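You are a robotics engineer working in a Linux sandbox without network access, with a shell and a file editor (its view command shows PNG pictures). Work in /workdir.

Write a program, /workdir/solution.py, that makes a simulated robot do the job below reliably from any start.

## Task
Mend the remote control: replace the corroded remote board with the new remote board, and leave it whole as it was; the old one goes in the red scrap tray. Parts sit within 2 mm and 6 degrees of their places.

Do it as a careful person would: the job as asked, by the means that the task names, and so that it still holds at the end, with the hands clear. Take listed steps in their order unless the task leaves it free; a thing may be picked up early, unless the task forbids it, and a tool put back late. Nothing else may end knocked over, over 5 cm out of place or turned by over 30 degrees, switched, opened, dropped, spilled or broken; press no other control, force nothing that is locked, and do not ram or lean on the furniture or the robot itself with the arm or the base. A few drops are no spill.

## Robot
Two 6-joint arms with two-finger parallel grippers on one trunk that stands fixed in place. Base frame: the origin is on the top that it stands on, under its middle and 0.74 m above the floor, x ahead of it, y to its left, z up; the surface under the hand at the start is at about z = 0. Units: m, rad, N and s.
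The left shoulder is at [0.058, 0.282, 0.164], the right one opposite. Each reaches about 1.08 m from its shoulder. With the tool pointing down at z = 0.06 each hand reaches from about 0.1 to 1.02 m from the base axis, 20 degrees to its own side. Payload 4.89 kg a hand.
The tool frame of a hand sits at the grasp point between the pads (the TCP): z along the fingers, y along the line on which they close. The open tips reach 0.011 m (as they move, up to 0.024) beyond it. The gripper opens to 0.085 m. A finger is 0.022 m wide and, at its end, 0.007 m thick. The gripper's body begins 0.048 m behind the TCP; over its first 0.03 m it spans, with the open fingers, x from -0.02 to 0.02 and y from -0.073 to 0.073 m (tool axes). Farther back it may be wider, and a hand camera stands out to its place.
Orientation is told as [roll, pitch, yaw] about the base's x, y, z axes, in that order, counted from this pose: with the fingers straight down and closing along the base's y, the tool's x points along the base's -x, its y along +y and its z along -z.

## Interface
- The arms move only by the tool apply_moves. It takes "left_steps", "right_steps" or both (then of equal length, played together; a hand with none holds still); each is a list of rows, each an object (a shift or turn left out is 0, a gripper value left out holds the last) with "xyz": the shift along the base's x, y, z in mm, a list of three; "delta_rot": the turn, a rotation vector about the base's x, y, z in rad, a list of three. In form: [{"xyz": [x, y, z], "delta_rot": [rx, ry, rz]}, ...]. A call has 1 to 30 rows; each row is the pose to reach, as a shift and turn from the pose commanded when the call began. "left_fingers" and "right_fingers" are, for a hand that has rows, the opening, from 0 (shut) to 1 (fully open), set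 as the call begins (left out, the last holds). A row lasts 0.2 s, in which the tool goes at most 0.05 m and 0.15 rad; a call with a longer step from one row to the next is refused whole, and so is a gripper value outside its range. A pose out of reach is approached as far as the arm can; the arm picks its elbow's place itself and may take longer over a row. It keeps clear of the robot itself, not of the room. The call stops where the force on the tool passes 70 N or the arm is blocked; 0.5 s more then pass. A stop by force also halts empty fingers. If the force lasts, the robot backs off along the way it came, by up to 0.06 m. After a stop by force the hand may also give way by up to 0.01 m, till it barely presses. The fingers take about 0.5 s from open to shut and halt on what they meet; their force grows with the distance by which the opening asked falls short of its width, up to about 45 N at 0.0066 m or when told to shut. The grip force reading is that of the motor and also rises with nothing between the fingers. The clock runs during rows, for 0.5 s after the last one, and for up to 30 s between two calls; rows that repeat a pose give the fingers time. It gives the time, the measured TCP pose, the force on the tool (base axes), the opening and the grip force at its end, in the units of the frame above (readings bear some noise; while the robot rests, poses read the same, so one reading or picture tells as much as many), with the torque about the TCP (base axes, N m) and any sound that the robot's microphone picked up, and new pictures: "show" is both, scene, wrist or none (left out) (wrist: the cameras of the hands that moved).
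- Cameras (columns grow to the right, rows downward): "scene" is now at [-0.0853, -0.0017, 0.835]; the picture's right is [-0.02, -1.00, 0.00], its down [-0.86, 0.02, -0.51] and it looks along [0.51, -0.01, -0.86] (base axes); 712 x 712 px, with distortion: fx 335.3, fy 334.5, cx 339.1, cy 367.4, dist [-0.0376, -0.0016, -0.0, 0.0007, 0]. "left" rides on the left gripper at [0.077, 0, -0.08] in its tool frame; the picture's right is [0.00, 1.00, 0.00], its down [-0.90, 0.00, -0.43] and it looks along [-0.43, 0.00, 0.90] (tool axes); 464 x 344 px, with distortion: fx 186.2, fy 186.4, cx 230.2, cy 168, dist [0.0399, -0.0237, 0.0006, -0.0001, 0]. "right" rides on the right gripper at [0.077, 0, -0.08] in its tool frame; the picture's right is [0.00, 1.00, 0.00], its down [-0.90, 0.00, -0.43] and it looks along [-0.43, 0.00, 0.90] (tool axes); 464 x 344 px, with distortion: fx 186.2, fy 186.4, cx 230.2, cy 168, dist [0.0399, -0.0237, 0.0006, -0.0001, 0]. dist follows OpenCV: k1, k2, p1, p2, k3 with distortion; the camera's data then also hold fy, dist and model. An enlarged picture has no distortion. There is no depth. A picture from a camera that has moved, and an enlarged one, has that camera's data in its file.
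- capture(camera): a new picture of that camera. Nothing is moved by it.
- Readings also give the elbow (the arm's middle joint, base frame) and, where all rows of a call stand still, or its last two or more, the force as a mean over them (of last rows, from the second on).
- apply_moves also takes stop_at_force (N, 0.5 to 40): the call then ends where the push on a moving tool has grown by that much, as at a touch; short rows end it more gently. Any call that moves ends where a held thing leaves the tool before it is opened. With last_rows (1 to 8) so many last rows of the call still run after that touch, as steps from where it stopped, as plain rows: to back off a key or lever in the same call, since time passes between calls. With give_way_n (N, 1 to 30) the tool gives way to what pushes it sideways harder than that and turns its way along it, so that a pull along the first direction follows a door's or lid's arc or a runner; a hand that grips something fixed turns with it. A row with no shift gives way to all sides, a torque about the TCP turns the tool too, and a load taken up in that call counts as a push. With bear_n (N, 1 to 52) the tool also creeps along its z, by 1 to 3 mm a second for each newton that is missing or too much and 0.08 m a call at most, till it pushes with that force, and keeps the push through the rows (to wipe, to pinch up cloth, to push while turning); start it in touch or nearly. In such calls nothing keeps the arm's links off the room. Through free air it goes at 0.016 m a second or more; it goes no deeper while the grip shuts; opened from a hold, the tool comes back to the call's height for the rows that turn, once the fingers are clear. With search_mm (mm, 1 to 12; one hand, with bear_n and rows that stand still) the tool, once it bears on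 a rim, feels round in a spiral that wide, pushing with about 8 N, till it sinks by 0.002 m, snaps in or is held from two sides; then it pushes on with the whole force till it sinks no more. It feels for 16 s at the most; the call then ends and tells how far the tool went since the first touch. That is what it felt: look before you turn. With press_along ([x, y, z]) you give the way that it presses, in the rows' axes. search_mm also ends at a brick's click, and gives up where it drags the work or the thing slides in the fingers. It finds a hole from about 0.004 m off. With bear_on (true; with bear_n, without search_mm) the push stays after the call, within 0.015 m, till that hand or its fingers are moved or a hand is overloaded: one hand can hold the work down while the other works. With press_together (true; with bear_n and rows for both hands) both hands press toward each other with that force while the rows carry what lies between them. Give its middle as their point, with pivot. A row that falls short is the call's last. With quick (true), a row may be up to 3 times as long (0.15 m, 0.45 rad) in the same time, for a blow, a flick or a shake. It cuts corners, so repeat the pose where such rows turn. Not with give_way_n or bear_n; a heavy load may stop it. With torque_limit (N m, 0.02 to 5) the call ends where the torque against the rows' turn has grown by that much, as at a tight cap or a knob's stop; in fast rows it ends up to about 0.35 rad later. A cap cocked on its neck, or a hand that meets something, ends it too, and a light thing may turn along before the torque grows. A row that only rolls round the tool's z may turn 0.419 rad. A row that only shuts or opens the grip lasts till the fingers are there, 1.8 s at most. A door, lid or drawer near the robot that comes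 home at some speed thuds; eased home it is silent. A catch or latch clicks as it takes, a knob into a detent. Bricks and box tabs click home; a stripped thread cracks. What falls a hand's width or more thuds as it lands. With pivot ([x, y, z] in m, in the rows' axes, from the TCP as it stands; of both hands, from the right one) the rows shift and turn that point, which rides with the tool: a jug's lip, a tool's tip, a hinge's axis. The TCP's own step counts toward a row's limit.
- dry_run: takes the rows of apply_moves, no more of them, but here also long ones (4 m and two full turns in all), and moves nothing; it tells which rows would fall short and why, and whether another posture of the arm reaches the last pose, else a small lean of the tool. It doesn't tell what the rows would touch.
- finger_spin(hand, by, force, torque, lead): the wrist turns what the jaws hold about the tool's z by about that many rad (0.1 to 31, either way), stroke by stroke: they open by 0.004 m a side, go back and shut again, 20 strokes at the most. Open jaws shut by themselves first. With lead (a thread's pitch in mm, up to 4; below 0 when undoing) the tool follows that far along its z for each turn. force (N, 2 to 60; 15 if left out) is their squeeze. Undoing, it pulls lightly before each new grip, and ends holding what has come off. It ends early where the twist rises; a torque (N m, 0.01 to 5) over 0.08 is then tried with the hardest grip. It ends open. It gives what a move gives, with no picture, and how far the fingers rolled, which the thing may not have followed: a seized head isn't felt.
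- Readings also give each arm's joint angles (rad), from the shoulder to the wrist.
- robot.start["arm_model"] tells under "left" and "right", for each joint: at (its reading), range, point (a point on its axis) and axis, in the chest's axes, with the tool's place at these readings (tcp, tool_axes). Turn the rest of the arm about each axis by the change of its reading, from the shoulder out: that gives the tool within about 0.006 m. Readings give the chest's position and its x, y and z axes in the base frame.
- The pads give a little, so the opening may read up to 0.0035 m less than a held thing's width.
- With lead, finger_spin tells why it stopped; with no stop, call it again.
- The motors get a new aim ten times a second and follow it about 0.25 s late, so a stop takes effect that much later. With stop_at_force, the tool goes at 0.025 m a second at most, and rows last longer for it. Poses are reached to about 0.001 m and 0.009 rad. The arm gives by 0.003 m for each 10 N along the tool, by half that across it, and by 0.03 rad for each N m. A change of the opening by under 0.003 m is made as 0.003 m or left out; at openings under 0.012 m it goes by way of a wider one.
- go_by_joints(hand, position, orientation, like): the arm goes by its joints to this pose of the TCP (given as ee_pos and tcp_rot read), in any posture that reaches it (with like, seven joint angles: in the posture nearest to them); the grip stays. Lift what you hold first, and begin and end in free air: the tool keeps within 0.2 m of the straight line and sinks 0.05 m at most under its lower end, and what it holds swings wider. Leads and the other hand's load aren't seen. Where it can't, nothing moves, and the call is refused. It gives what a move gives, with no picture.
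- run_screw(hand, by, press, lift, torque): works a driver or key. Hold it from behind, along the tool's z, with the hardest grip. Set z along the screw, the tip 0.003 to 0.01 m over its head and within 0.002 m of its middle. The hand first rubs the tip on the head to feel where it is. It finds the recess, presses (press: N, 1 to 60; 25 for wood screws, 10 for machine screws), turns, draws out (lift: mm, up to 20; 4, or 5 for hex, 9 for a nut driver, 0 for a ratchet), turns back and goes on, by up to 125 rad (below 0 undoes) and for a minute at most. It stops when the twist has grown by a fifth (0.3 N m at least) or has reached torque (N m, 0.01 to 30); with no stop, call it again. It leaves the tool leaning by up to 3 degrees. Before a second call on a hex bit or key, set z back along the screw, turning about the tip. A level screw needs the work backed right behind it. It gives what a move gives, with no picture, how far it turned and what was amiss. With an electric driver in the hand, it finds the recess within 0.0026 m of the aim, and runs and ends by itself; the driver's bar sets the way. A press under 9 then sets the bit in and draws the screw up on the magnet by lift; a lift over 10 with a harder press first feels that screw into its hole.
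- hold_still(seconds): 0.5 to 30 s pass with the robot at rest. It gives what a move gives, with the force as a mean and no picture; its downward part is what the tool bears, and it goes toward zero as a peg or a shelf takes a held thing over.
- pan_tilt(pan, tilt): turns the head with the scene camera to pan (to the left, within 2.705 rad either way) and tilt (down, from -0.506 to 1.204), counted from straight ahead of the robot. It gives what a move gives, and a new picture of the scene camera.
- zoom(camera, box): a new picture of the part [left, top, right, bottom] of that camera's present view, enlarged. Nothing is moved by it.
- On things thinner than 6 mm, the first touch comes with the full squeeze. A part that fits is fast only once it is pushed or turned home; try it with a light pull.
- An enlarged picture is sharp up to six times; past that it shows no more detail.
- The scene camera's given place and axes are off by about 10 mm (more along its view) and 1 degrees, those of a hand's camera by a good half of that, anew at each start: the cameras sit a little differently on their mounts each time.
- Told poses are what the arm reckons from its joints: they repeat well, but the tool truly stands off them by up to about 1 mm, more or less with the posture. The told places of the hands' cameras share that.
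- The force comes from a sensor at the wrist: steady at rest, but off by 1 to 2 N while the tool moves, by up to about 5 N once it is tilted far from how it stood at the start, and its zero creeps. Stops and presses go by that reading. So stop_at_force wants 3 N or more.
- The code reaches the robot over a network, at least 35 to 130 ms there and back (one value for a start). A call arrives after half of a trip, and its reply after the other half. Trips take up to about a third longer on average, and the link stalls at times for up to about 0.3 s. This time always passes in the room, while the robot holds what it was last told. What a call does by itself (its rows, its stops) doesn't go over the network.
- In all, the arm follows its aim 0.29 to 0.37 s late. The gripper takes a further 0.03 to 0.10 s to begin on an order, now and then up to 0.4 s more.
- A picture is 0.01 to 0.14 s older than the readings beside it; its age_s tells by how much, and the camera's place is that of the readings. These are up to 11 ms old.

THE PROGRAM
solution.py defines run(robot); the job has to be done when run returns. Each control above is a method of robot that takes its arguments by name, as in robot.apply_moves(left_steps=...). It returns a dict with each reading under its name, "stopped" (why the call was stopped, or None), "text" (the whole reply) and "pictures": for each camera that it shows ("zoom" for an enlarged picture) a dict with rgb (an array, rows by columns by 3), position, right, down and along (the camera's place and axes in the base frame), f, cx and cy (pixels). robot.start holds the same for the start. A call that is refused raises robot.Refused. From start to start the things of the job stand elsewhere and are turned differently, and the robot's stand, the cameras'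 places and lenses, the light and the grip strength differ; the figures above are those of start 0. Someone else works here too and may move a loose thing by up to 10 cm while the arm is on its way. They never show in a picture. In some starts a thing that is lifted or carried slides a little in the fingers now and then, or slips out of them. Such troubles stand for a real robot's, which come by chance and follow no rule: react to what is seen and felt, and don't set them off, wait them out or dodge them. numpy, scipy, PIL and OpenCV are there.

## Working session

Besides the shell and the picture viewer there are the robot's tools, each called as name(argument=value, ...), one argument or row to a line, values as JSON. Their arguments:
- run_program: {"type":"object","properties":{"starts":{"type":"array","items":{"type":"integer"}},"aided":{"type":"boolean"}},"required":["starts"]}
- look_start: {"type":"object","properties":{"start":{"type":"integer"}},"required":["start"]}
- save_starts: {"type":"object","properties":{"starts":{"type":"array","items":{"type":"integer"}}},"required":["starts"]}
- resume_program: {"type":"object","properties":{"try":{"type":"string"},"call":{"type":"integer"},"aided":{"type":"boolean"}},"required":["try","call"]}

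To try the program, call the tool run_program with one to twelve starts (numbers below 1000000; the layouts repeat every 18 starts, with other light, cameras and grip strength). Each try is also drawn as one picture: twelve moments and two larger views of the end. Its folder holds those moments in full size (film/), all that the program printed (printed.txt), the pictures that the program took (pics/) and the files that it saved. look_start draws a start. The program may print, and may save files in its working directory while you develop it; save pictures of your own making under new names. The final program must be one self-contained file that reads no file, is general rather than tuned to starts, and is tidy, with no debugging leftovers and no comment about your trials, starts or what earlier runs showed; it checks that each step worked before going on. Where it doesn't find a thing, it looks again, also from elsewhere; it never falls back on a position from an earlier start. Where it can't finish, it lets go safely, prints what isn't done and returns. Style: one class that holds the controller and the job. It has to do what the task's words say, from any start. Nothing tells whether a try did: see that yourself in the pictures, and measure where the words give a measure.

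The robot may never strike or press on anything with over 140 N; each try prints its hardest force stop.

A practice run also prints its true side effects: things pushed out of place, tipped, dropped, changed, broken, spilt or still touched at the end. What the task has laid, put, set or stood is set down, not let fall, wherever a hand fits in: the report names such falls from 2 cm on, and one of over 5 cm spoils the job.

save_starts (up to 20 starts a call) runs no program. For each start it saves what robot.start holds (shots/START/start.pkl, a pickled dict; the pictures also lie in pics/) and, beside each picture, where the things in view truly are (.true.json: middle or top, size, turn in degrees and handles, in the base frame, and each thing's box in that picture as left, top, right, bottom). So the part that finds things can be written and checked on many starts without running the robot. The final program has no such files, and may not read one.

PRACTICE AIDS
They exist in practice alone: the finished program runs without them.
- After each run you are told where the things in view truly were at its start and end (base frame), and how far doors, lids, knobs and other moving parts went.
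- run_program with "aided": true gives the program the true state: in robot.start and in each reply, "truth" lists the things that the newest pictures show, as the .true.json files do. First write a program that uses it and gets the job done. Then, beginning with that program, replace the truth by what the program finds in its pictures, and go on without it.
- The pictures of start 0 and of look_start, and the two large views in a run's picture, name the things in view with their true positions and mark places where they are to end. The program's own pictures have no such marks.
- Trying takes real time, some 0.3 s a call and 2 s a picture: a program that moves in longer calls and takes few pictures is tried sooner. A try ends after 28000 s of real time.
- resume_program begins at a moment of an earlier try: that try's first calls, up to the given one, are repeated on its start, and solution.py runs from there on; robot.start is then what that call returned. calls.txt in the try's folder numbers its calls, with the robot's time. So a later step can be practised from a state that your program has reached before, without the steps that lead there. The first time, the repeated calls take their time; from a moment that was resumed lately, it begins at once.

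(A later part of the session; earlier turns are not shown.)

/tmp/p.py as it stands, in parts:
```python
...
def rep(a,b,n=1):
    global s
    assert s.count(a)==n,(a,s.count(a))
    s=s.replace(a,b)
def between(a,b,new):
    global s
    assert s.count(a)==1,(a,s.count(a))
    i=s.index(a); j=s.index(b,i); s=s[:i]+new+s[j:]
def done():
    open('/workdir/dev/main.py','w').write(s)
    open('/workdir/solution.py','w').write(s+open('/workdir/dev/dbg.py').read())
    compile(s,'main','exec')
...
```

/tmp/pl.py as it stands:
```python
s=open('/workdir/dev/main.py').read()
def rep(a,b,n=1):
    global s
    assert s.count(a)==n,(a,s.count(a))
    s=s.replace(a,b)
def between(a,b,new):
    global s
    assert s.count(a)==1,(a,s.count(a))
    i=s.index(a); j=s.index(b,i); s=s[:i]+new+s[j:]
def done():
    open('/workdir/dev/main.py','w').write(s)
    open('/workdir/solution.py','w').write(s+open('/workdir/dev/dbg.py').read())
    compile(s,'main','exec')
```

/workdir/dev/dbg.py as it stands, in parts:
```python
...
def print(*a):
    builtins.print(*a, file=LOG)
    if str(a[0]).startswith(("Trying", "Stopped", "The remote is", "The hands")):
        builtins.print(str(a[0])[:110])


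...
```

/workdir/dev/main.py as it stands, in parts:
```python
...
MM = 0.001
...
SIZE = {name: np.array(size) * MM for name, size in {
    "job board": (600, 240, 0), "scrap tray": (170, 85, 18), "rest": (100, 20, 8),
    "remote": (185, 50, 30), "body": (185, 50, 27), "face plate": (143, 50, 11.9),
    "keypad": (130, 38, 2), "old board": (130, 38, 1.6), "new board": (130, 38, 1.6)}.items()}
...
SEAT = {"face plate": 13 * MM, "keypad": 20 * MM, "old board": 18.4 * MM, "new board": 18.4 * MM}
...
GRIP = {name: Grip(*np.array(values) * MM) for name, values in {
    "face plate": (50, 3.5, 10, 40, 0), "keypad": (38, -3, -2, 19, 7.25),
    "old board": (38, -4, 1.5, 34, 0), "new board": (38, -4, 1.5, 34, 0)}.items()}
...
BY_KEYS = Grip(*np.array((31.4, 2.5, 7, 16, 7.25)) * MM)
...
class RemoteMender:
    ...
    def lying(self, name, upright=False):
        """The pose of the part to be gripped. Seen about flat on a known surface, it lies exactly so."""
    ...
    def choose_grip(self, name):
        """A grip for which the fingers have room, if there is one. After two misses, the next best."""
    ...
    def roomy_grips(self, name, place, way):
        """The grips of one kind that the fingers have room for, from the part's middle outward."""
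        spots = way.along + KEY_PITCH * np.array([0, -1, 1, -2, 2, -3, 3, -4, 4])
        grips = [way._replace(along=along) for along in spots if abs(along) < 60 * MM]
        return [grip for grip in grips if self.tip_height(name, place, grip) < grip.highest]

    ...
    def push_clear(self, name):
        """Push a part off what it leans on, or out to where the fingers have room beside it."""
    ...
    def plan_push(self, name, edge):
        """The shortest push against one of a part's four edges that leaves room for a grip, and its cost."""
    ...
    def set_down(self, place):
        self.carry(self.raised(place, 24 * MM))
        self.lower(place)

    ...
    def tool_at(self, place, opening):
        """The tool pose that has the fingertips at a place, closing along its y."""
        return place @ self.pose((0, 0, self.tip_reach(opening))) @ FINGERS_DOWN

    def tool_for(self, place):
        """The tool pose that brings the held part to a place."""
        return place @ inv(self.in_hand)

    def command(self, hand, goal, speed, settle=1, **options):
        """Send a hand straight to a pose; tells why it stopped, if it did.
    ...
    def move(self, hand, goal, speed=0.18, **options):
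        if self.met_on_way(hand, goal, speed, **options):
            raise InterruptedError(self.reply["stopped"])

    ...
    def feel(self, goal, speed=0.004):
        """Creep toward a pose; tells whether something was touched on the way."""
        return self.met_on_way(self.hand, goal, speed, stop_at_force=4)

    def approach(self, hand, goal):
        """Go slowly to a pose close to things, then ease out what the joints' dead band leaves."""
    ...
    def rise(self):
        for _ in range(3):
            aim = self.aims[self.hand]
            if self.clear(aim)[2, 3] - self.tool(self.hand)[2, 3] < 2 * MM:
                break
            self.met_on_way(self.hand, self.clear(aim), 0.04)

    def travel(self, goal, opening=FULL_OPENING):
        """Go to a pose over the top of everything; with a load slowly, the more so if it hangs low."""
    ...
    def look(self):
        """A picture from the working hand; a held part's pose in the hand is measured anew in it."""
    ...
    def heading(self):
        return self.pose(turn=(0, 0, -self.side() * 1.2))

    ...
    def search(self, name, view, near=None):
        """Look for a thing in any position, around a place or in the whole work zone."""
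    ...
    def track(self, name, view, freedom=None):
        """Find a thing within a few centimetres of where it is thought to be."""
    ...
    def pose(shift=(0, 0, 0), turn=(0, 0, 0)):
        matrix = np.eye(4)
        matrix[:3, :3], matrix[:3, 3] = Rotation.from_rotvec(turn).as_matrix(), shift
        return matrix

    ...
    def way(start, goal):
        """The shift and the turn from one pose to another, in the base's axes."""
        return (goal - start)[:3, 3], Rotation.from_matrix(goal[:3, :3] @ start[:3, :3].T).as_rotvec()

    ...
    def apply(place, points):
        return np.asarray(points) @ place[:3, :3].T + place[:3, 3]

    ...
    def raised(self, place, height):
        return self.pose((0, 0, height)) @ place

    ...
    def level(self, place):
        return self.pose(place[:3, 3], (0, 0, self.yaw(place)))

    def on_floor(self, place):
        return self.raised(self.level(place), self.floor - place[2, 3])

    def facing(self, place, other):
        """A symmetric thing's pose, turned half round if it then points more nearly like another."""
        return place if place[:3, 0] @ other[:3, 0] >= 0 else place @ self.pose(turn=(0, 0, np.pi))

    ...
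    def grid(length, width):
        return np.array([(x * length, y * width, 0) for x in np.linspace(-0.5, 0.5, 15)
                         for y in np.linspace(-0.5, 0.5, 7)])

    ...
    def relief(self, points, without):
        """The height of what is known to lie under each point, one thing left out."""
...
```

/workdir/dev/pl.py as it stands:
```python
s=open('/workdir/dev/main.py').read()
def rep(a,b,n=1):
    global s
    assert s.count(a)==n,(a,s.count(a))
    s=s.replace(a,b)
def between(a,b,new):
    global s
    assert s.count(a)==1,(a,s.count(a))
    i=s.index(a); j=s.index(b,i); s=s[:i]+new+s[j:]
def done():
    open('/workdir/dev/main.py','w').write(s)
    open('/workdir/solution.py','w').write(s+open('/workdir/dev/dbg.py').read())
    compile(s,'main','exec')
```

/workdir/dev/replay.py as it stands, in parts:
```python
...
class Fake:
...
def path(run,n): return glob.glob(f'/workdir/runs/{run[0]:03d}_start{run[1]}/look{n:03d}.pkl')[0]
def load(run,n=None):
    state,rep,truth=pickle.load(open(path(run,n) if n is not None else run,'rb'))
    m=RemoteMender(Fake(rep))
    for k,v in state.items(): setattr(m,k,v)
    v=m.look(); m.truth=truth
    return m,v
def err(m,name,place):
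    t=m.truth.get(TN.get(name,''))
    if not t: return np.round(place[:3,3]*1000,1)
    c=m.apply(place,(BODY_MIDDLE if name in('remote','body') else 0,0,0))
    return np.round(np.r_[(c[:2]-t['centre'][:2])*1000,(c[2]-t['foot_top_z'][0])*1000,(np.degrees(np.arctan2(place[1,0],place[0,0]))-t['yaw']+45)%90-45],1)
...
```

```bash
cd /workdir; cat dev/pl.py - > /tmp/p.py <<'EOF'
between('''        moving = np.vstack([tips, self.apply(place, self.grid(length, width))])''', "    def set_down(self, place):", '''        moving = np.vstack([tips, self.apply(place, self.grid(length, width - 6 * MM))])
        overlaps, options = [], []
        for far in np.arange(0, 0.121, 0.01):
            shift = far * start[:3, 0]
            overlaps.append(np.sum(self.relief(moving + shift, name) > moving[:, 2] + 3 * MM))
            if overlaps[-1] > overlaps[0] + 1:
                break
            end = self.on_floor(self.pose(shift) @ place)
            grips = self.roomy_grips(name, end, BY_KEYS if name == "keypad" else GRIP[name])
            options.append((far + 1 / (1 + len(grips)) ** 2 if grips and far else 1 - far, far, end))
        cost, far, end = min(options, key=lambda option: option[0])
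        useless = far == 0 or start[2, 3] > touched[2, 3] - MM
        cost += 4 * useless + 2 * (not self.in_reach(self.tool_at(self.facing(end, self.heading()), width)))
        return SimpleNamespace(cost=cost, start=start, opening=opening, far=far)

''')
between('''        for place in places:
            shift, turn = self.way(self.aims''', "    def touch_face_plate", '''        reached = (place for place in places if self.in_reach(self.tool_for(self.raised(place, -3 * MM))))
        return next(reached, places[0])

    def in_reach(self, tool):
        shift, turn = self.way(self.aims[self.hand], tool)
        rows = [{"xyz": (shift / MM).tolist(), "delta_rot": turn.tolist()}]
        return "fall short" not in self.robot.dry_run(**{f"{self.hand}_steps": rows})["text"]

''')
rep('''            (grip.along + x * MM, side * (grip.width / 2 + y * MM), 0)
            for x in (-12, -6, 0, 6, 12) for y in (-2, 1, 4, 8, 12) for side in (-1, 1)])
''','''            (grip.along + x * MM, side * (grip.width / 2 + y * MM), z * MM) for x in (-12, -6, 0, 6, 12)
            for y, z in ((-2, 0), (1, 0), (4, 0), (8, 0), (12, 0), (15, 9)) for side in (-1, 1)])
''')
rep('''                local[local[:, 0] < SIZE["face plate"][0] / 2, 2] = SEAT["face plate"]
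''','''                front = local[:, 0] < SIZE["face plate"][0] / 2
                local[front, 2] = np.where(outside < -9.5 * MM, SEAT["new board"], SEAT["face plate"])[front]
''')
done()
EOF
python3 /tmp/p.py; cd dev; python3 - <<'EOF'
from replay import *
import time
Fake.dry_run=lambda s,**k:{'text':''}
for run,n,name in (((51,28),160,'old board'),((51,30),214,'old board'),((51,35),103,'face plate'),((54,32),241,'new board'),((54,18),332,'keypad'),((54,19),205,'old board'),((54,31),201,'old board'),((53,40),149,'face plate'),((53,30),315,'old board')):
    import glob,re
    n=min(k for k in (int(re.search(r'look(\d+)',f).group(1)) for f in glob.glob(f'/workdir/runs/{run[0]:03d}_start{run[1]}/look*.pkl')) if k>=n-1)
    m,v=load(run,n)
    ok=m.track(name,v) or m.search(name,v,m.places[name])
    g=m.choose_grip(name)
    print(run,n,ok,err(m,name,m.places[name]),g and (round(g.along,3),g.upright))
    for e in range(4):
        p=m.plan_push(name,e); print('   ',e,round(p.cost,2),round(p.far,2),np.round(p.start[:3,3],3),end='')
    print()
EOF
```

```text
(51, 28) 160 True [ 0.2  0.5 -2.   0.4] None
    0 0.31 0.06 [0.367 0.103 0.007]    1 4.03 0.02 [0.338 0.021 0.026]    2 0.13 0.07 [ 0.377 -0.056  0.007]    3 5.0 0.0 [0.406 0.025 0.007]
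(51, 30) 214 True [-2.   0.   4.1 -0.5] None
    0 0.11 0.08 [ 0.318 -0.128  0.007]    1 4.98 0.02 [ 0.292 -0.21   0.026]    2 0.94 0.06 [ 0.331 -0.288  0.007]    3 5.0 0.0 [ 0.357 -0.205  0.015]
(51, 35) 103 True [-1.  -1.  -0.4 -0. ] None
    0 0.12 0.09 [0.283 0.148 0.007]    1 5.0 0.0 [0.37  0.111 0.007]    2 0.14 0.11 [0.455 0.154 0.007]    3 4.03 0.02 [0.368 0.191 0.03 ]
(54, 32) 240 True [ 0.3  0.8 -0.8  0.4] None
    0 0.99 0.01 [0.345 0.063 0.007]    1 4.03 0.02 [ 0.315 -0.019  0.026]    2 4.15 0.12 [ 0.354 -0.097  0.026]    3 5.0 0.0 [ 0.383 -0.015  0.007]
(54, 18) 331 True [-0.3 -0.4 -0.6 -0.3] None
    0 0.37 0.12 [0.263 0.036 0.006]    1 5.0 0.0 [ 0.225 -0.042  0.034]    2 0.88 0.12 [ 0.254 -0.124  0.006]    3 5.0 0.0 [ 0.293 -0.046  0.015]
(54, 19) 204 True [-0.2 -1.1 -1.8 -0.1] (np.float64(0.0), False)
    0 5.0 0.0 [0.363 0.198 0.011]    1 5.0 0.0 [0.325 0.12  0.02 ]    2 0.23 0.12 [0.354 0.038 0.025]    3 0.09 0.06 [0.393 0.116 0.025]
(54, 31) 200 True [ 0.1  0.6 -1.3  0.4] (np.float64(0.044), False)
    0 0.07 0.04 [0.173 0.211 0.007]    1 5.0 0.0 [0.248 0.167 0.026]    2 0.12 0.08 [0.331 0.19  0.007]    3 4.05 0.01 [0.257 0.234 0.025]
(53, 40) 149 True [-2.8 -2.2 15.1  0.4] (np.float64(0.0), False)
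    0 0.13 0.02 [0.23  0.214 0.007]    1 0.06 0.04 [0.247 0.123 0.037]    2 0.1 0.06 [0.323 0.068 0.007]    3 5.0 0.0 [0.306 0.159 0.007]
(53, 30) 315 True [-1.2  0.2  6.1 -0.1] None
    0 5.0 0.0 [0.342 0.062 0.007]    1 5.0 0.0 [ 0.338 -0.025  0.026]    2 4.11 0.07 [ 0.397 -0.088  0.019]    3 5.0 0.0 [ 0.401 -0.001  0.019]
```

```bash
cd /workdir; cat dev/pl.py - > /tmp/p.py <<'EOF'
between("    def push_clear(self, name):", "    def set_down(self, place):", '''    def push_clear(self, name):
        """With shut fingers, push a part off what it leans on, or out to where there is room beside it."""
        pushes = sorted((self.plan_push(name, edge) for edge in range(4)), key=lambda push: push[0])
        pushes = [push for push in pushes if push[0] < 2] or pushes[:1]
        _, start, far = pushes[self.misses // 3 % len(pushes)]
        tool, ahead = self.tool_at(self.facing(start, self.heading()), 0), start[:3, 1]
        self.travel(self.raised(tool, 16 * MM), opening=0)
        self.approach(self.hand, self.raised(tool, 4 * MM))
        # The fingertips glide just over a floor, which they feel for, or over what stands on it.
        if self.feel(self.raised(tool, 0.8 * MM if start[2, 3] > self.floor + 5 * MM else -3 * MM)):
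            self.move(self.hand, self.raised(self.aims[self.hand], 0.8 * MM))
        begun = self.aims[self.hand]
        self.command(self.hand, self.pose((far + 4 * MM) * ahead) @ begun, 0.02, stop_at_force=5)
        self.places[name] = self.pose((self.aims[self.hand] - begun)[:3, 3]) @ self.places[name]
        self.command(self.hand, self.pose(-3 * MM * ahead) @ self.aims[self.hand], 0.02)
        self.rise()

    def plan_push(self, name, edge):
        """The best free push against one of a part's edges: its cost, its start and its length along y."""
        place = self.lying(name)
        length, width, height = SIZE[name]
        touched = place @ self.pose(turn=(0, 0, edge * np.pi / 2)) @ self.pose((0, -(width, length)[edge % 2] / 2, height))
        start = self.level(touched) @ self.pose((0, -11 * MM, 0))
        tips = self.apply(start, self.grid(26 * MM, 18 * MM))
        start[2, 3] = tips[:, 2] = self.relief(tips, name).max()
        moving = np.vstack([tips, self.apply(place, self.grid(length, width - 6 * MM))])
        overlaps, options = [], []
        for far in np.arange(0, 0.121, 0.01):
            shift = far * start[:3, 1]
            overlaps.append(np.sum(self.relief(moving + shift, name) > moving[:, 2] + 3 * MM))
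            if overlaps[-1] > overlaps[0] + 1:
                break
            end = self.on_floor(self.pose(shift) @ place)
            grips = self.roomy_grips(name, end, BY_KEYS if name == "keypad" else GRIP[name])
            options.append((far + 1 / (1 + len(grips)) ** 2 if grips and far else 1 - far, far, end))
        cost, far, end = min(options, key=lambda option: option[0])
        useless = far == 0 or start[2, 3] > touched[2, 3] - MM
        reached = self.in_reach(self.tool_at(self.facing(end, self.heading()), width))
        return cost + 4 * useless + 2 * (not reached), start, far

''')
done()
EOF
python3 /tmp/p.py; cat > /tmp/t.py <<'EOF'
import sys; sys.path.insert(0,'/workdir/dev')
from replay import *
import time
Fake.dry_run=lambda s,**k:{'text':''}
for run,n,name in (((51,28),160,'old board'),((51,30),214,'old board'),((51,35),103,'face plate'),((54,32),241,'new board'),((54,18),332,'keypad'),((54,19),205,'old board'),((54,31),201,'old board'),((53,40),149,'face plate'),((53,30),315,'old board')):
    import glob,re
    n=min(k for k in (int(re.search(r'look(\d+)',f).group(1)) for f in glob.glob(f'/workdir/runs/{run[0]:03d}_start{run[1]}/look*.pkl')) if k>=n-1)
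    m,v=load(run,n)
    ok=m.track(name,v) or m.search(name,v,m.places[name])
    g=m.choose_grip(name)
    print(run,n,ok,g and (round(g.along,3),g.upright),end=' ')
    for e in range(4):
        p=m.plan_push(name,e); print(' |',round(p[0],2),round(p[2],2),round(p[1][2,3],3),end='')
    print()
EOF
python3 /tmp/t.py
```

```text
(51, 28) 160 True None  | 4.03 0.02 0.026 | 0.13 0.07 0.007 | 5.0 0.0 0.007 | 0.31 0.06 0.007
(51, 30) 214 True None  | 4.98 0.02 0.026 | 0.94 0.06 0.007 | 5.0 0.0 0.015 | 0.11 0.08 0.007
(51, 35) 103 True None  | 5.0 0.0 0.007 | 0.14 0.11 0.007 | 4.03 0.02 0.03 | 0.12 0.09 0.007
(54, 32) 240 True None  | 4.03 0.02 0.026 | 4.15 0.12 0.026 | 5.0 0.0 0.007 | 0.99 0.01 0.007
(54, 18) 331 True None  | 5.0 0.0 0.034 | 0.88 0.12 0.006 | 5.0 0.0 0.015 | 0.37 0.12 0.006
(54, 19) 204 True (np.float64(0.0), False)  | 5.0 0.0 0.007 | 0.23 0.12 0.025 | 0.09 0.06 0.025 | 0.17 0.11 0.025
(54, 31) 200 True (np.float64(0.044), False)  | 5.0 0.0 0.007 | 0.12 0.08 0.007 | 4.05 0.01 0.025 | 0.07 0.04 0.007
(53, 40) 149 True (np.float64(0.0), False)  | 0.06 0.04 0.037 | 0.1 0.06 0.007 | 5.0 0.0 0.007 | 0.13 0.02 0.007
(53, 30) 315 True None  | 5.0 0.0 0.026 | 4.11 0.07 0.019 | 5.0 0.0 0.018 | 5.0 0.0 0.007
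```

```bash
cd /workdir; wc -l dev/main.py dev/dbg.py; sed -n 1,420p dev/main.py
```

```text
 1132 dev/main.py
   95 dev/dbg.py
 1227 total
"""Mend the remote control: change its corroded board for the new one.

One hand holds the remote by its battery end while the other pulls the face plate off. That other
hand then moves the keypad aside, puts the old board in the scrap tray, fits the new board, the
keypad and the face plate, and presses the plate till it snaps. Things are found by fitting models
of their edges to the pictures; the working hand's camera is calibrated first.

Poses are 4 x 4 matrices in the base frame. A thing's origin is the middle of its underside, its x
runs along its length and its z points up. The remote's origin lies midway between its two pins,
and its x points to the battery end.
"""
from collections import namedtuple
from types import SimpleNamespace

import cv2
import numpy as np
from numpy.linalg import inv, norm
from scipy.optimize import least_squares
from scipy.spatial.transform import Rotation

MM = 0.001
FULL_OPENING = 0.0853
FINGERS_DOWN = np.diag([-1.0, 1.0, -1.0, 1.0])
WORK_ZONE = (0.08, 0.62, -0.45, 0.48)
JOB_BOARD_THICKNESS = 7 * MM
CARRY_HEIGHT = 41 * MM
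LOOK_HEIGHT = 52 * MM

SIZE = {name: np.array(size) * MM for name, size in {
    "job board": (600, 240, 0), "scrap tray": (170, 85, 18), "rest": (100, 20, 8),
    "remote": (185, 50, 30), "body": (185, 50, 27), "face plate": (143, 50, 11.9),
    "keypad": (130, 38, 2), "old board": (130, 38, 1.6), "new board": (130, 38, 1.6)}.items()}
BODY_MIDDLE = 20 * MM
BATTERY_END = 92 * MM
TRAY_FLOOR = 4 * MM
# Height of each part's underside over the body's, when the part is in its place.
SEAT = {"face plate": 13 * MM, "keypad": 20 * MM, "old board": 18.4 * MM, "new board": 18.4 * MM}
# How a part is gripped: the width between the faces that are held, the height of the fingertips over
# its underside and the most that will do, the opening asked for, and the place along it. An upright
# grip is for a part that leans: the hand does not lean with it, but reaches down to the floor.
Grip = namedtuple("Grip", "width tips highest squeeze along upright", defaults=[False])
GRIP = {name: Grip(*np.array(values) * MM) for name, values in {
    "face plate": (50, 3.5, 10, 40, 0), "keypad": (38, -3, -2, 19, 7.25),
    "old board": (38, -4, 1.5, 34, 0), "new board": (38, -4, 1.5, 34, 0)}.items()}
# The soft keypad is held by its sheet or, where the fingertips cannot get under that, by its outer keys.
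BY_KEYS = Grip(*np.array((31.4, 2.5, 7, 16, 7.25)) * MM)
KEY_PITCH, KEYS_HEIGHT = 14.5 * MM, 10 * MM
FINGER_ROOM = 8 * MM

# Weights of red, green and blue whose sum rises from the inside of an edge to its outside.
CUES = {"pale": (-1, 0, 0), "black": (-0.9, 0, 1.3), "hole": (0.6, 0.4, 0),
        "old board": (-0.15, -1, 0.45), "new board": (0, -1, 0.75),
        "pad on green": (-0.8, 1, 0), "pad on brown": (1, 0, -0.8), "red": (-1, 1, 0),
        "green": (1, -1, 0), "blue": (1, 0, -1), "yellow": (-0.5, -0.5, 1)}
# How far a fit may stray from its guess: along and about the thing's x, y and z.
STANDING = np.array([0.02, 0.02, 0.0002, 0.0005, 0.0005, 0.1])
LOOSE = np.array([0.02, 0.02, 0.01, 0.03, 0.03, 0.1])
LEANING = np.array([0.02, 0.02, 0.01, 0.3, 0.15, 0.1])
SAME_HEADING = np.array([0.005, 0.005, 0.0002, 0.0005, 0.0005, 0.002])


class RemoteMender:
    """The controller and the job. InterruptedError ends one attempt, RuntimeError the job."""

    def __init__(self, robot):
        self.robot = robot
        self.reply = robot.start
        self.aims = {hand: self.tool(hand) for hand in ("left", "right")}
        self.sounds = []
        self.shapes = self.build_shapes()
        self.places = {}
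        self.floor = JOB_BOARD_THICKNESS
        self.hand, self.helper = "left", "right"
        self.mount, self.calibrated = np.eye(4), False
        self.held, self.grip, self.in_hand = None, None, None
        self.misses = 0

    # ------------------------------------------------------------------ the job

    def mend(self):
        steps = [
            ("find the remote and the new board", self.survey),
            ("calibrate the hand's camera", self.calibrate),
            ("find the scrap tray and the rests", self.map_surroundings),
            ("take the face plate off", lambda: self.set_aside("face plate")),
            ("take the keypad out", self.take_keypad_out),
            ("put the old board in the scrap tray", self.scrap_old_board),
            ("fit the new board", lambda: self.fit_part("new board")),
            ("fit the keypad", lambda: self.fit_part("keypad")),
            ("snap the face plate on", self.close_up)]
        for index, (what, step) in enumerate(steps):
            try:
                self.persist(what, step)
            except (RuntimeError, self.robot.Refused) as error:
                print(f"Stopped: {error}.")
                print("Not done:", "; ".join(what for what, _ in steps[index:]))
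                break
        else:
            print("The remote is mended, and the old board is in the scrap tray.")
        self.withdraw()

    def persist(self, what, step):
        for attempt in range(14):
            try:
                if self.held and attempt % 5 == 4:
                    self.put_down()
                return step()
            except InterruptedError as upset:
                print(f"Trying again to {what}: {upset}.")
        raise RuntimeError(f"could not {what}")

    def survey(self):
        """Find the work, and give it to the hand on the face plate's side."""
        self.park(self.helper)
        self.search_from_above("remote")
        if self.places["remote"][1, 0] > 0:
            self.hand, self.helper = "right", "left"
        self.search_from_above("new board")
        self.park(self.helper)

    def map_surroundings(self):
        view = self.search_from_above("job board")
        found = self.find(self.shapes["rest"], self.places["job board"], view,
                          SIZE["job board"][:2] / 2, [0], STANDING, 1.5 * MM, 8)
        rests = [self.places["new board"]]
        for place, quality in found:
            if quality > 0.7 and all(norm((place - other)[:2, 3]) > 0.06 for other in rests):
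                rests.append(place)
        for index, place in enumerate(rests):
            self.places[f"rest {index}"] = self.on_floor(place)
            if index:
                self.locate(f"rest {index}")
        self.search_from_above("scrap tray")

    def set_aside(self, name):
        if "remote" in self.places:
            self.pull_face_plate()
        self.take(name)
        self.set_down(self.free_spot(name))
        self.locate(name)
        if self.distance_to("body", self.footprint(name)).min() < 0:
            raise InterruptedError(f"the {name} still lies on the remote")

    def pull_face_plate(self):
        """The plate is snapped to a loose body, so the other hand holds the battery end down."""
        self.grasp("remote")
        remote = self.places["body"] = self.places["remote"]
        grip = self.aims[self.hand]
        lean = remote @ self.pose((BATTERY_END, 0, 14 * MM), (0, 0.4, 0))
        hold = self.tool_at(lean @ self.pose(turn=(0, 0, np.pi)), SIZE["body"][1])
        above = hold @ self.pose((0, 0, -0.09))
        try:
            self.move(self.helper, above, **self.fingers(self.helper, 0.066))
            self.move(self.helper, hold @ self.pose((0, 0, -0.025)))
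            self.approach(self.helper, hold)
            if abs(self.set_fingers(self.helper, 0) - SIZE["body"][1]) > 4 * MM:
                raise InterruptedError("the battery end is not between the fingers")
            self.sounds.clear()
            for lift in np.arange(6, 25, 6) * MM:
                self.command(self.hand, self.raised(grip, lift), 0.008)
                if "pop" in self.sounds or self.lift_since(grip) > 15 * MM:
                    del self.places["remote"]
                    for name in ("face plate", "keypad", "old board"):
                        self.places[name] = self.raised(remote, SEAT[name])
                    self.rise()
                    break
        finally:
            if "remote" in self.places:
                self.command(self.hand, grip, 0.01)
                self.let_go()
            self.set_fingers(self.helper, 0.066)
            self.command(self.helper, above, 0.1)
            self.park(self.helper)
        if "remote" in self.places:
            raise InterruptedError("the face plate did not come off")
        self.centre_camera()

    def take_keypad_out(self):
        """Its keys are a poor hold, so it is first laid across the board, where its sheet stands free."""
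        if self.held is None:
            self.grasp("keypad")
            if self.grip.width == BY_KEYS.width and self.over_body():
                self.check_load()
                turned = self.places["body"] @ self.pose((0, 0, SEAT["keypad"]), (0, 0, self.side() * np.pi / 2))
                across = turned @ self.pose((12 * MM, 0, 0))
                self.move(self.hand, self.tool_for(self.raised(across, 9 * MM)), 0.09)
                self.lower(across)
        self.set_aside("keypad")

    def scrap_old_board(self):
        if self.held is None and self.in_tray():
            return
        self.take("old board")
        self.sight("scrap tray", 0)
        # Close to its shoulder, the arm gets down only if the hand leans a little away from it.
        self.set_down(self.first_in_reach([
            self.places["scrap tray"] @ self.pose((x * MM, 0, TRAY_FLOOR), (0, 0.05 * np.sign(x), 0))
            for x in (0, 5, -5, 10, -10)]))
        if not self.in_tray():
            raise InterruptedError("the old board does not lie inside the tray")

    def in_tray(self):
        self.locate("scrap tray")
        self.locate("old board")
        outline = self.footprint("old board")
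        return (self.distance_to("scrap tray", outline).max() < -2 * MM
                and outline[:, 2].max() < self.floor + TRAY_FLOOR + 5 * MM)

    def fit_part(self, name):
        self.lay_in(name, 3 * MM if name == "keypad" else 1.3 * MM)
        view = self.locate(name)
        if not self.refine("body", view, STANDING):
            self.locate("body")
        seat = self.raised(self.places["body"], SEAT[name])
        part = self.places[name] if name == "keypad" else self.facing(self.places[name], seat)
        error = self.apply(part, self.corners(name)) - self.apply(seat, self.corners(name))
        if norm(error[:, :2], axis=1).max() > 1.6 * MM or error[:, 2].max() > 2.2 * MM:
            raise InterruptedError(f"the {name} does not sit in its place")

    def lay_in(self, name, slack):
        """Lower a part on to its seat in the body; it may come to rest so much above it."""
        if self.held is None:
            self.locate("body")
        self.take(name)
        self.sight("body", 23 * MM)
        # The face plate goes down a little clear of the battery cover, and the keys guide it home.
        seat = self.places["body"] @ self.pose((-MM if name == "face plate" else 0, 0, SEAT[name]))
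        self.carry(self.raised(seat, 17 * MM))
        self.check_hold(self.look().shows_hold)
        if name == "keypad":
            # The fingertips under the squashed sheet come down on the board first.
            seat = self.raised(seat, max(0, -self.tips_on(self.in_hand)[2]))
        for gap in (8.5 * MM, 4.5 * MM):
            self.approach(self.hand, self.tool_for(self.raised(seat, gap)))
        self.feel(self.tool_for(self.raised(seat, -2.5 * MM)))
        if self.held_pose()[2, 3] - seat[2, 3] > slack:
            raise InterruptedError(f"the {name} stopped short of its seat")
        self.let_go()

    def sight(self, name, past):
        """Measure a thing afresh with the load over it, so far past it that its end shows."""
        self.check_hold()
        for _ in range(2):
            self.carry(self.places[name] @ self.pose((past, 0, CARRY_HEIGHT)))
            if self.refine(name, self.look(), SAME_HEADING):
                return
            self.locate(name)

    def close_up(self):
        """Lay the face plate on, then press on its margins till it snaps and lies at its old height."""
        if "remote" not in self.places:
            self.lay_in("face plate", 3.2 * MM)
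            self.places["remote"] = self.places["body"]
        home = self.floor + SEAT["face plate"] + SIZE["face plate"][2]
        for force in (32, 45):
            self.locate("remote")
            self.touch_face_plate(self.places["remote"])
            self.stay(self.hand, 15, bear_n=force)
            self.move(self.hand, self.raised(self.tool(self.hand), 9 * MM), 0.03)
            if self.touch_face_plate(self.places["remote"]) < home + 0.8 * MM:
                return
        self.grasp("remote")
        self.places["body"] = self.places.pop("remote")
        raise InterruptedError("the face plate did not snap home")

    def withdraw(self):
        """Set down whatever is still held, and take both hands clear."""
        try:
            if self.held:
                self.put_down()
            self.park(self.hand)
            self.park(self.helper)
        except (InterruptedError, self.robot.Refused) as error:
            print(f"The hands could not be withdrawn: {error}.")

    # ------------------------------------------------------------------ handling parts

    def take(self, name):
        """End with the part in the hand at carrying height, and with its pose in the hand known."""
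        if self.held is None:
            self.grasp(name)
        self.rise()
        self.check_load()

    def over_body(self):
        return self.distance_to("body", self.held_pose()[None, :3, 3])[0] < 0

    def check_load(self):
        """Look at what has been lifted: the body must not hang from it."""
        view, name = self.look(), self.held
        if self.over_body():
            hanging, standing = (self.fit(self.shapes["body"], place, view, STANDING)[1] for place in (
                self.held_pose() @ self.pose((0, 0, -SEAT[name])), self.places["body"]))
            if hanging > max(0.8, standing + 0.1):
                self.put_down()
                raise InterruptedError(f"the body came up with the {name}")

    def check_hold(self, seen=True):
        """A load that is held by its end, or askew, is set down so that it can be taken anew."""
        name = self.held
        if not seen or abs(self.in_hand[0, 3]) > 25 * MM or norm(self.in_hand[2, :2]) > 0.15:
            self.set_down(self.free_spot(name))
            raise InterruptedError(f"the {name} needed a better grip")

    def grasp(self, name):
        """Take a part by its sides; of the remote, that part is the face plate."""
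        part = "face plate" if name == "remote" else name
        self.locate(name)
        grip = self.choose_grip(name)
        seated = name == "remote" or self.distance_to("body", self.footprint(name)).max() < 0
        self.misses += 1
        if grip is None or (self.misses % 4 == 0 and not seated):
            self.push_clear(name)
            raise InterruptedError(f"the {name} had to be pushed clear first")
        self.grip = grip
        over = self.lying(name, grip.upright) @ self.pose((grip.along, 0, SIZE[part][2] + 6 * MM))
        self.travel(self.tool_at(self.raised(over, 11 * MM), grip.width), opening=grip.width + FINGER_ROOM)
        self.approach(self.hand, self.tool_at(over, grip.width))
        if not grip.upright and not self.refine(name, self.look(), LOOSE):
            raise InterruptedError(f"the {name} is no longer where it was")
        place = self.lying(name, grip.upright)
        tips = self.tip_height(name, place, grip)
        goal = self.tool_at(place @ self.pose((grip.along, 0, tips)), grip.width)
        if grip.tips < 0 and tips > -2 * MM:
            self.approach(self.hand, self.raised(goal, 2 * MM))
            self.feel(self.raised(goal, -3 * MM))
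        else:
            self.approach(self.hand, goal)
        self.in_hand = inv(self.tool(self.hand)) @ place
        if part == "keypad" and self.set_fingers(self.hand, 0.77 * grip.width) < 0.9 * grip.width:
            # Squashed hard, its holes would clamp the pins, so it is eased off them first.
            self.command(self.hand, self.raised(goal, 9 * MM), 0.02)
        widest = 0.8 * grip.width if part == "keypad" else SIZE[part][1] + 2.5 * MM
        if self.set_fingers(self.hand, grip.squeeze) > widest or not self.gripping():
            self.let_go()
            raise InterruptedError(f"the fingers did not close on the {part}")
        self.held, self.misses = part, 0

    def lying(self, name, upright=False):
        """The pose of the part to be gripped. Seen about flat on a known surface, it lies exactly so."""
        place = self.level(self.places[name])
        if name == "remote":
            return self.raised(place, SEAT["face plate"])
        if upright:
            return self.on_floor(self.places[name] @ self.pose((0, 0, SIZE[name][2] / 2)))
        if self.places[name][2, 2] < np.cos(0.05):
            return self.places[name]
        under = self.relief(self.footprint(name), name)
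        for level, doubt in ((self.floor + SEAT[name], 2.2 * MM), (under.max(), 2.2 * MM), (under.min(), np.inf)):
            if -doubt < place[2, 3] - level < 1.2 * MM:
                return self.raised(place, level - place[2, 3])
        return place

    def choose_grip(self, name):
        """A grip for which the fingers have room, if there is one. After two misses, the next best."""
        usual = GRIP.get(name, GRIP["face plate"])
        span = np.abs(self.level(self.places[name])[:3, 1] @ self.places[name][:3, :3]) @ SIZE[name]
        upright = usual._replace(width=span, squeeze=span - 4 * MM, upright=True)
        for way in (usual, BY_KEYS if name == "keypad" else upright):
            grips = self.roomy_grips(name, self.lying(name, way.upright), way)
            if grips:
                return grips[self.misses // 2 % len(grips)]
        return None

    def roomy_grips(self, name, place, way):
        """The grips of one kind that the fingers have room for, from the part's middle outward."""
        spots = way.along + KEY_PITCH * np.array([0, -1, 1, -2, 2, -3, 3, -4, 4])
        grips = [way._replace(along=along) for along in spots if abs(along) < 60 * MM]
        return [grip for grip in grips if self.tip_height(name, place, grip) < grip.highest]

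    def tip_height(self, name, place, grip):
        """How high over a part's underside the fingertips have to stay, for what lies under them."""
        if name == "remote":
            return grip.tips
        points = self.apply(place, [
            (grip.along + x * MM, side * (grip.width / 2 + y * MM), z * MM) for x in (-12, -6, 0, 6, 12)
            for y, z in ((-2, 0), (1, 0), (4, 0), (8, 0), (12, 0), (15, 9)) for side in (-1, 1)])
        return max(grip.tips, (self.relief(points, name) - points[:, 2]).max() + 0.3 * MM)

    def push_clear(self, name):
        """With shut fingers, push a part off what it leans on, or out to where there is room beside it."""
        pushes = sorted((self.plan_push(name, edge) for edge in range(4)), key=lambda push: push[0])
        pushes = [push for push in pushes if push[0] < 2] or pushes[:1]
        _, start, far = pushes[self.misses // 3 % len(pushes)]
        tool, ahead = self.tool_at(self.facing(start, self.heading()), 0), start[:3, 1]
        self.travel(self.raised(tool, 16 * MM), opening=0)
        self.approach(self.hand, self.raised(tool, 4 * MM))
        # The fingertips glide just over a floor, which they feel for, or over what stands on it.
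        if self.feel(self.raised(tool, 0.8 * MM if start[2, 3] > self.floor + 5 * MM else -3 * MM)):
            self.move(self.hand, self.raised(self.aims[self.hand], 0.8 * MM))
        begun = self.aims[self.hand]
        self.command(self.hand, self.pose((far + 4 * MM) * ahead) @ begun, 0.02, stop_at_force=5)
        self.places[name] = self.pose((self.aims[self.hand] - begun)[:3, 3]) @ self.places[name]
        self.command(self.hand, self.pose(-3 * MM * ahead) @ self.aims[self.hand], 0.02)
        self.rise()

    def plan_push(self, name, edge):
        """The best free push against one of a part's edges: its cost, its start and its length along y."""
        place = self.lying(name)
        length, width, height = SIZE[name]
        touched = place @ self.pose(turn=(0, 0, edge * np.pi / 2)) @ self.pose((0, -(width, length)[edge % 2] / 2, height))
        start = self.level(touched) @ self.pose((0, -11 * MM, 0))
        tips = self.apply(start, self.grid(26 * MM, 18 * MM))
        start[2, 3] = tips[:, 2] = self.relief(tips, name).max()
        moving = np.vstack([tips, self.apply(place, self.grid(length, width - 6 * MM))])
        overlaps, options = [], []
        for far in np.arange(0, 0.121, 0.01):
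            shift = far * start[:3, 1]
            overlaps.append(np.sum(self.relief(moving + shift, name) > moving[:, 2] + 3 * MM))
            if overlaps[-1] > overlaps[0] + 1:
                break
            end = self.on_floor(self.pose(shift) @ place)
            grips = self.roomy_grips(name, end, BY_KEYS if name == "keypad" else GRIP[name])
            options.append((far + 1 / (1 + len(grips)) ** 2 if grips and far else 1 - far, far, end))
        cost, far, end = min(options, key=lambda option: option[0])
        useless = far == 0 or start[2, 3] > touched[2, 3] - MM
        reached = self.in_reach(self.tool_at(self.facing(end, self.heading()), width))
        return cost + 4 * useless + 2 * (not reached), start, far

    def set_down(self, place):
```

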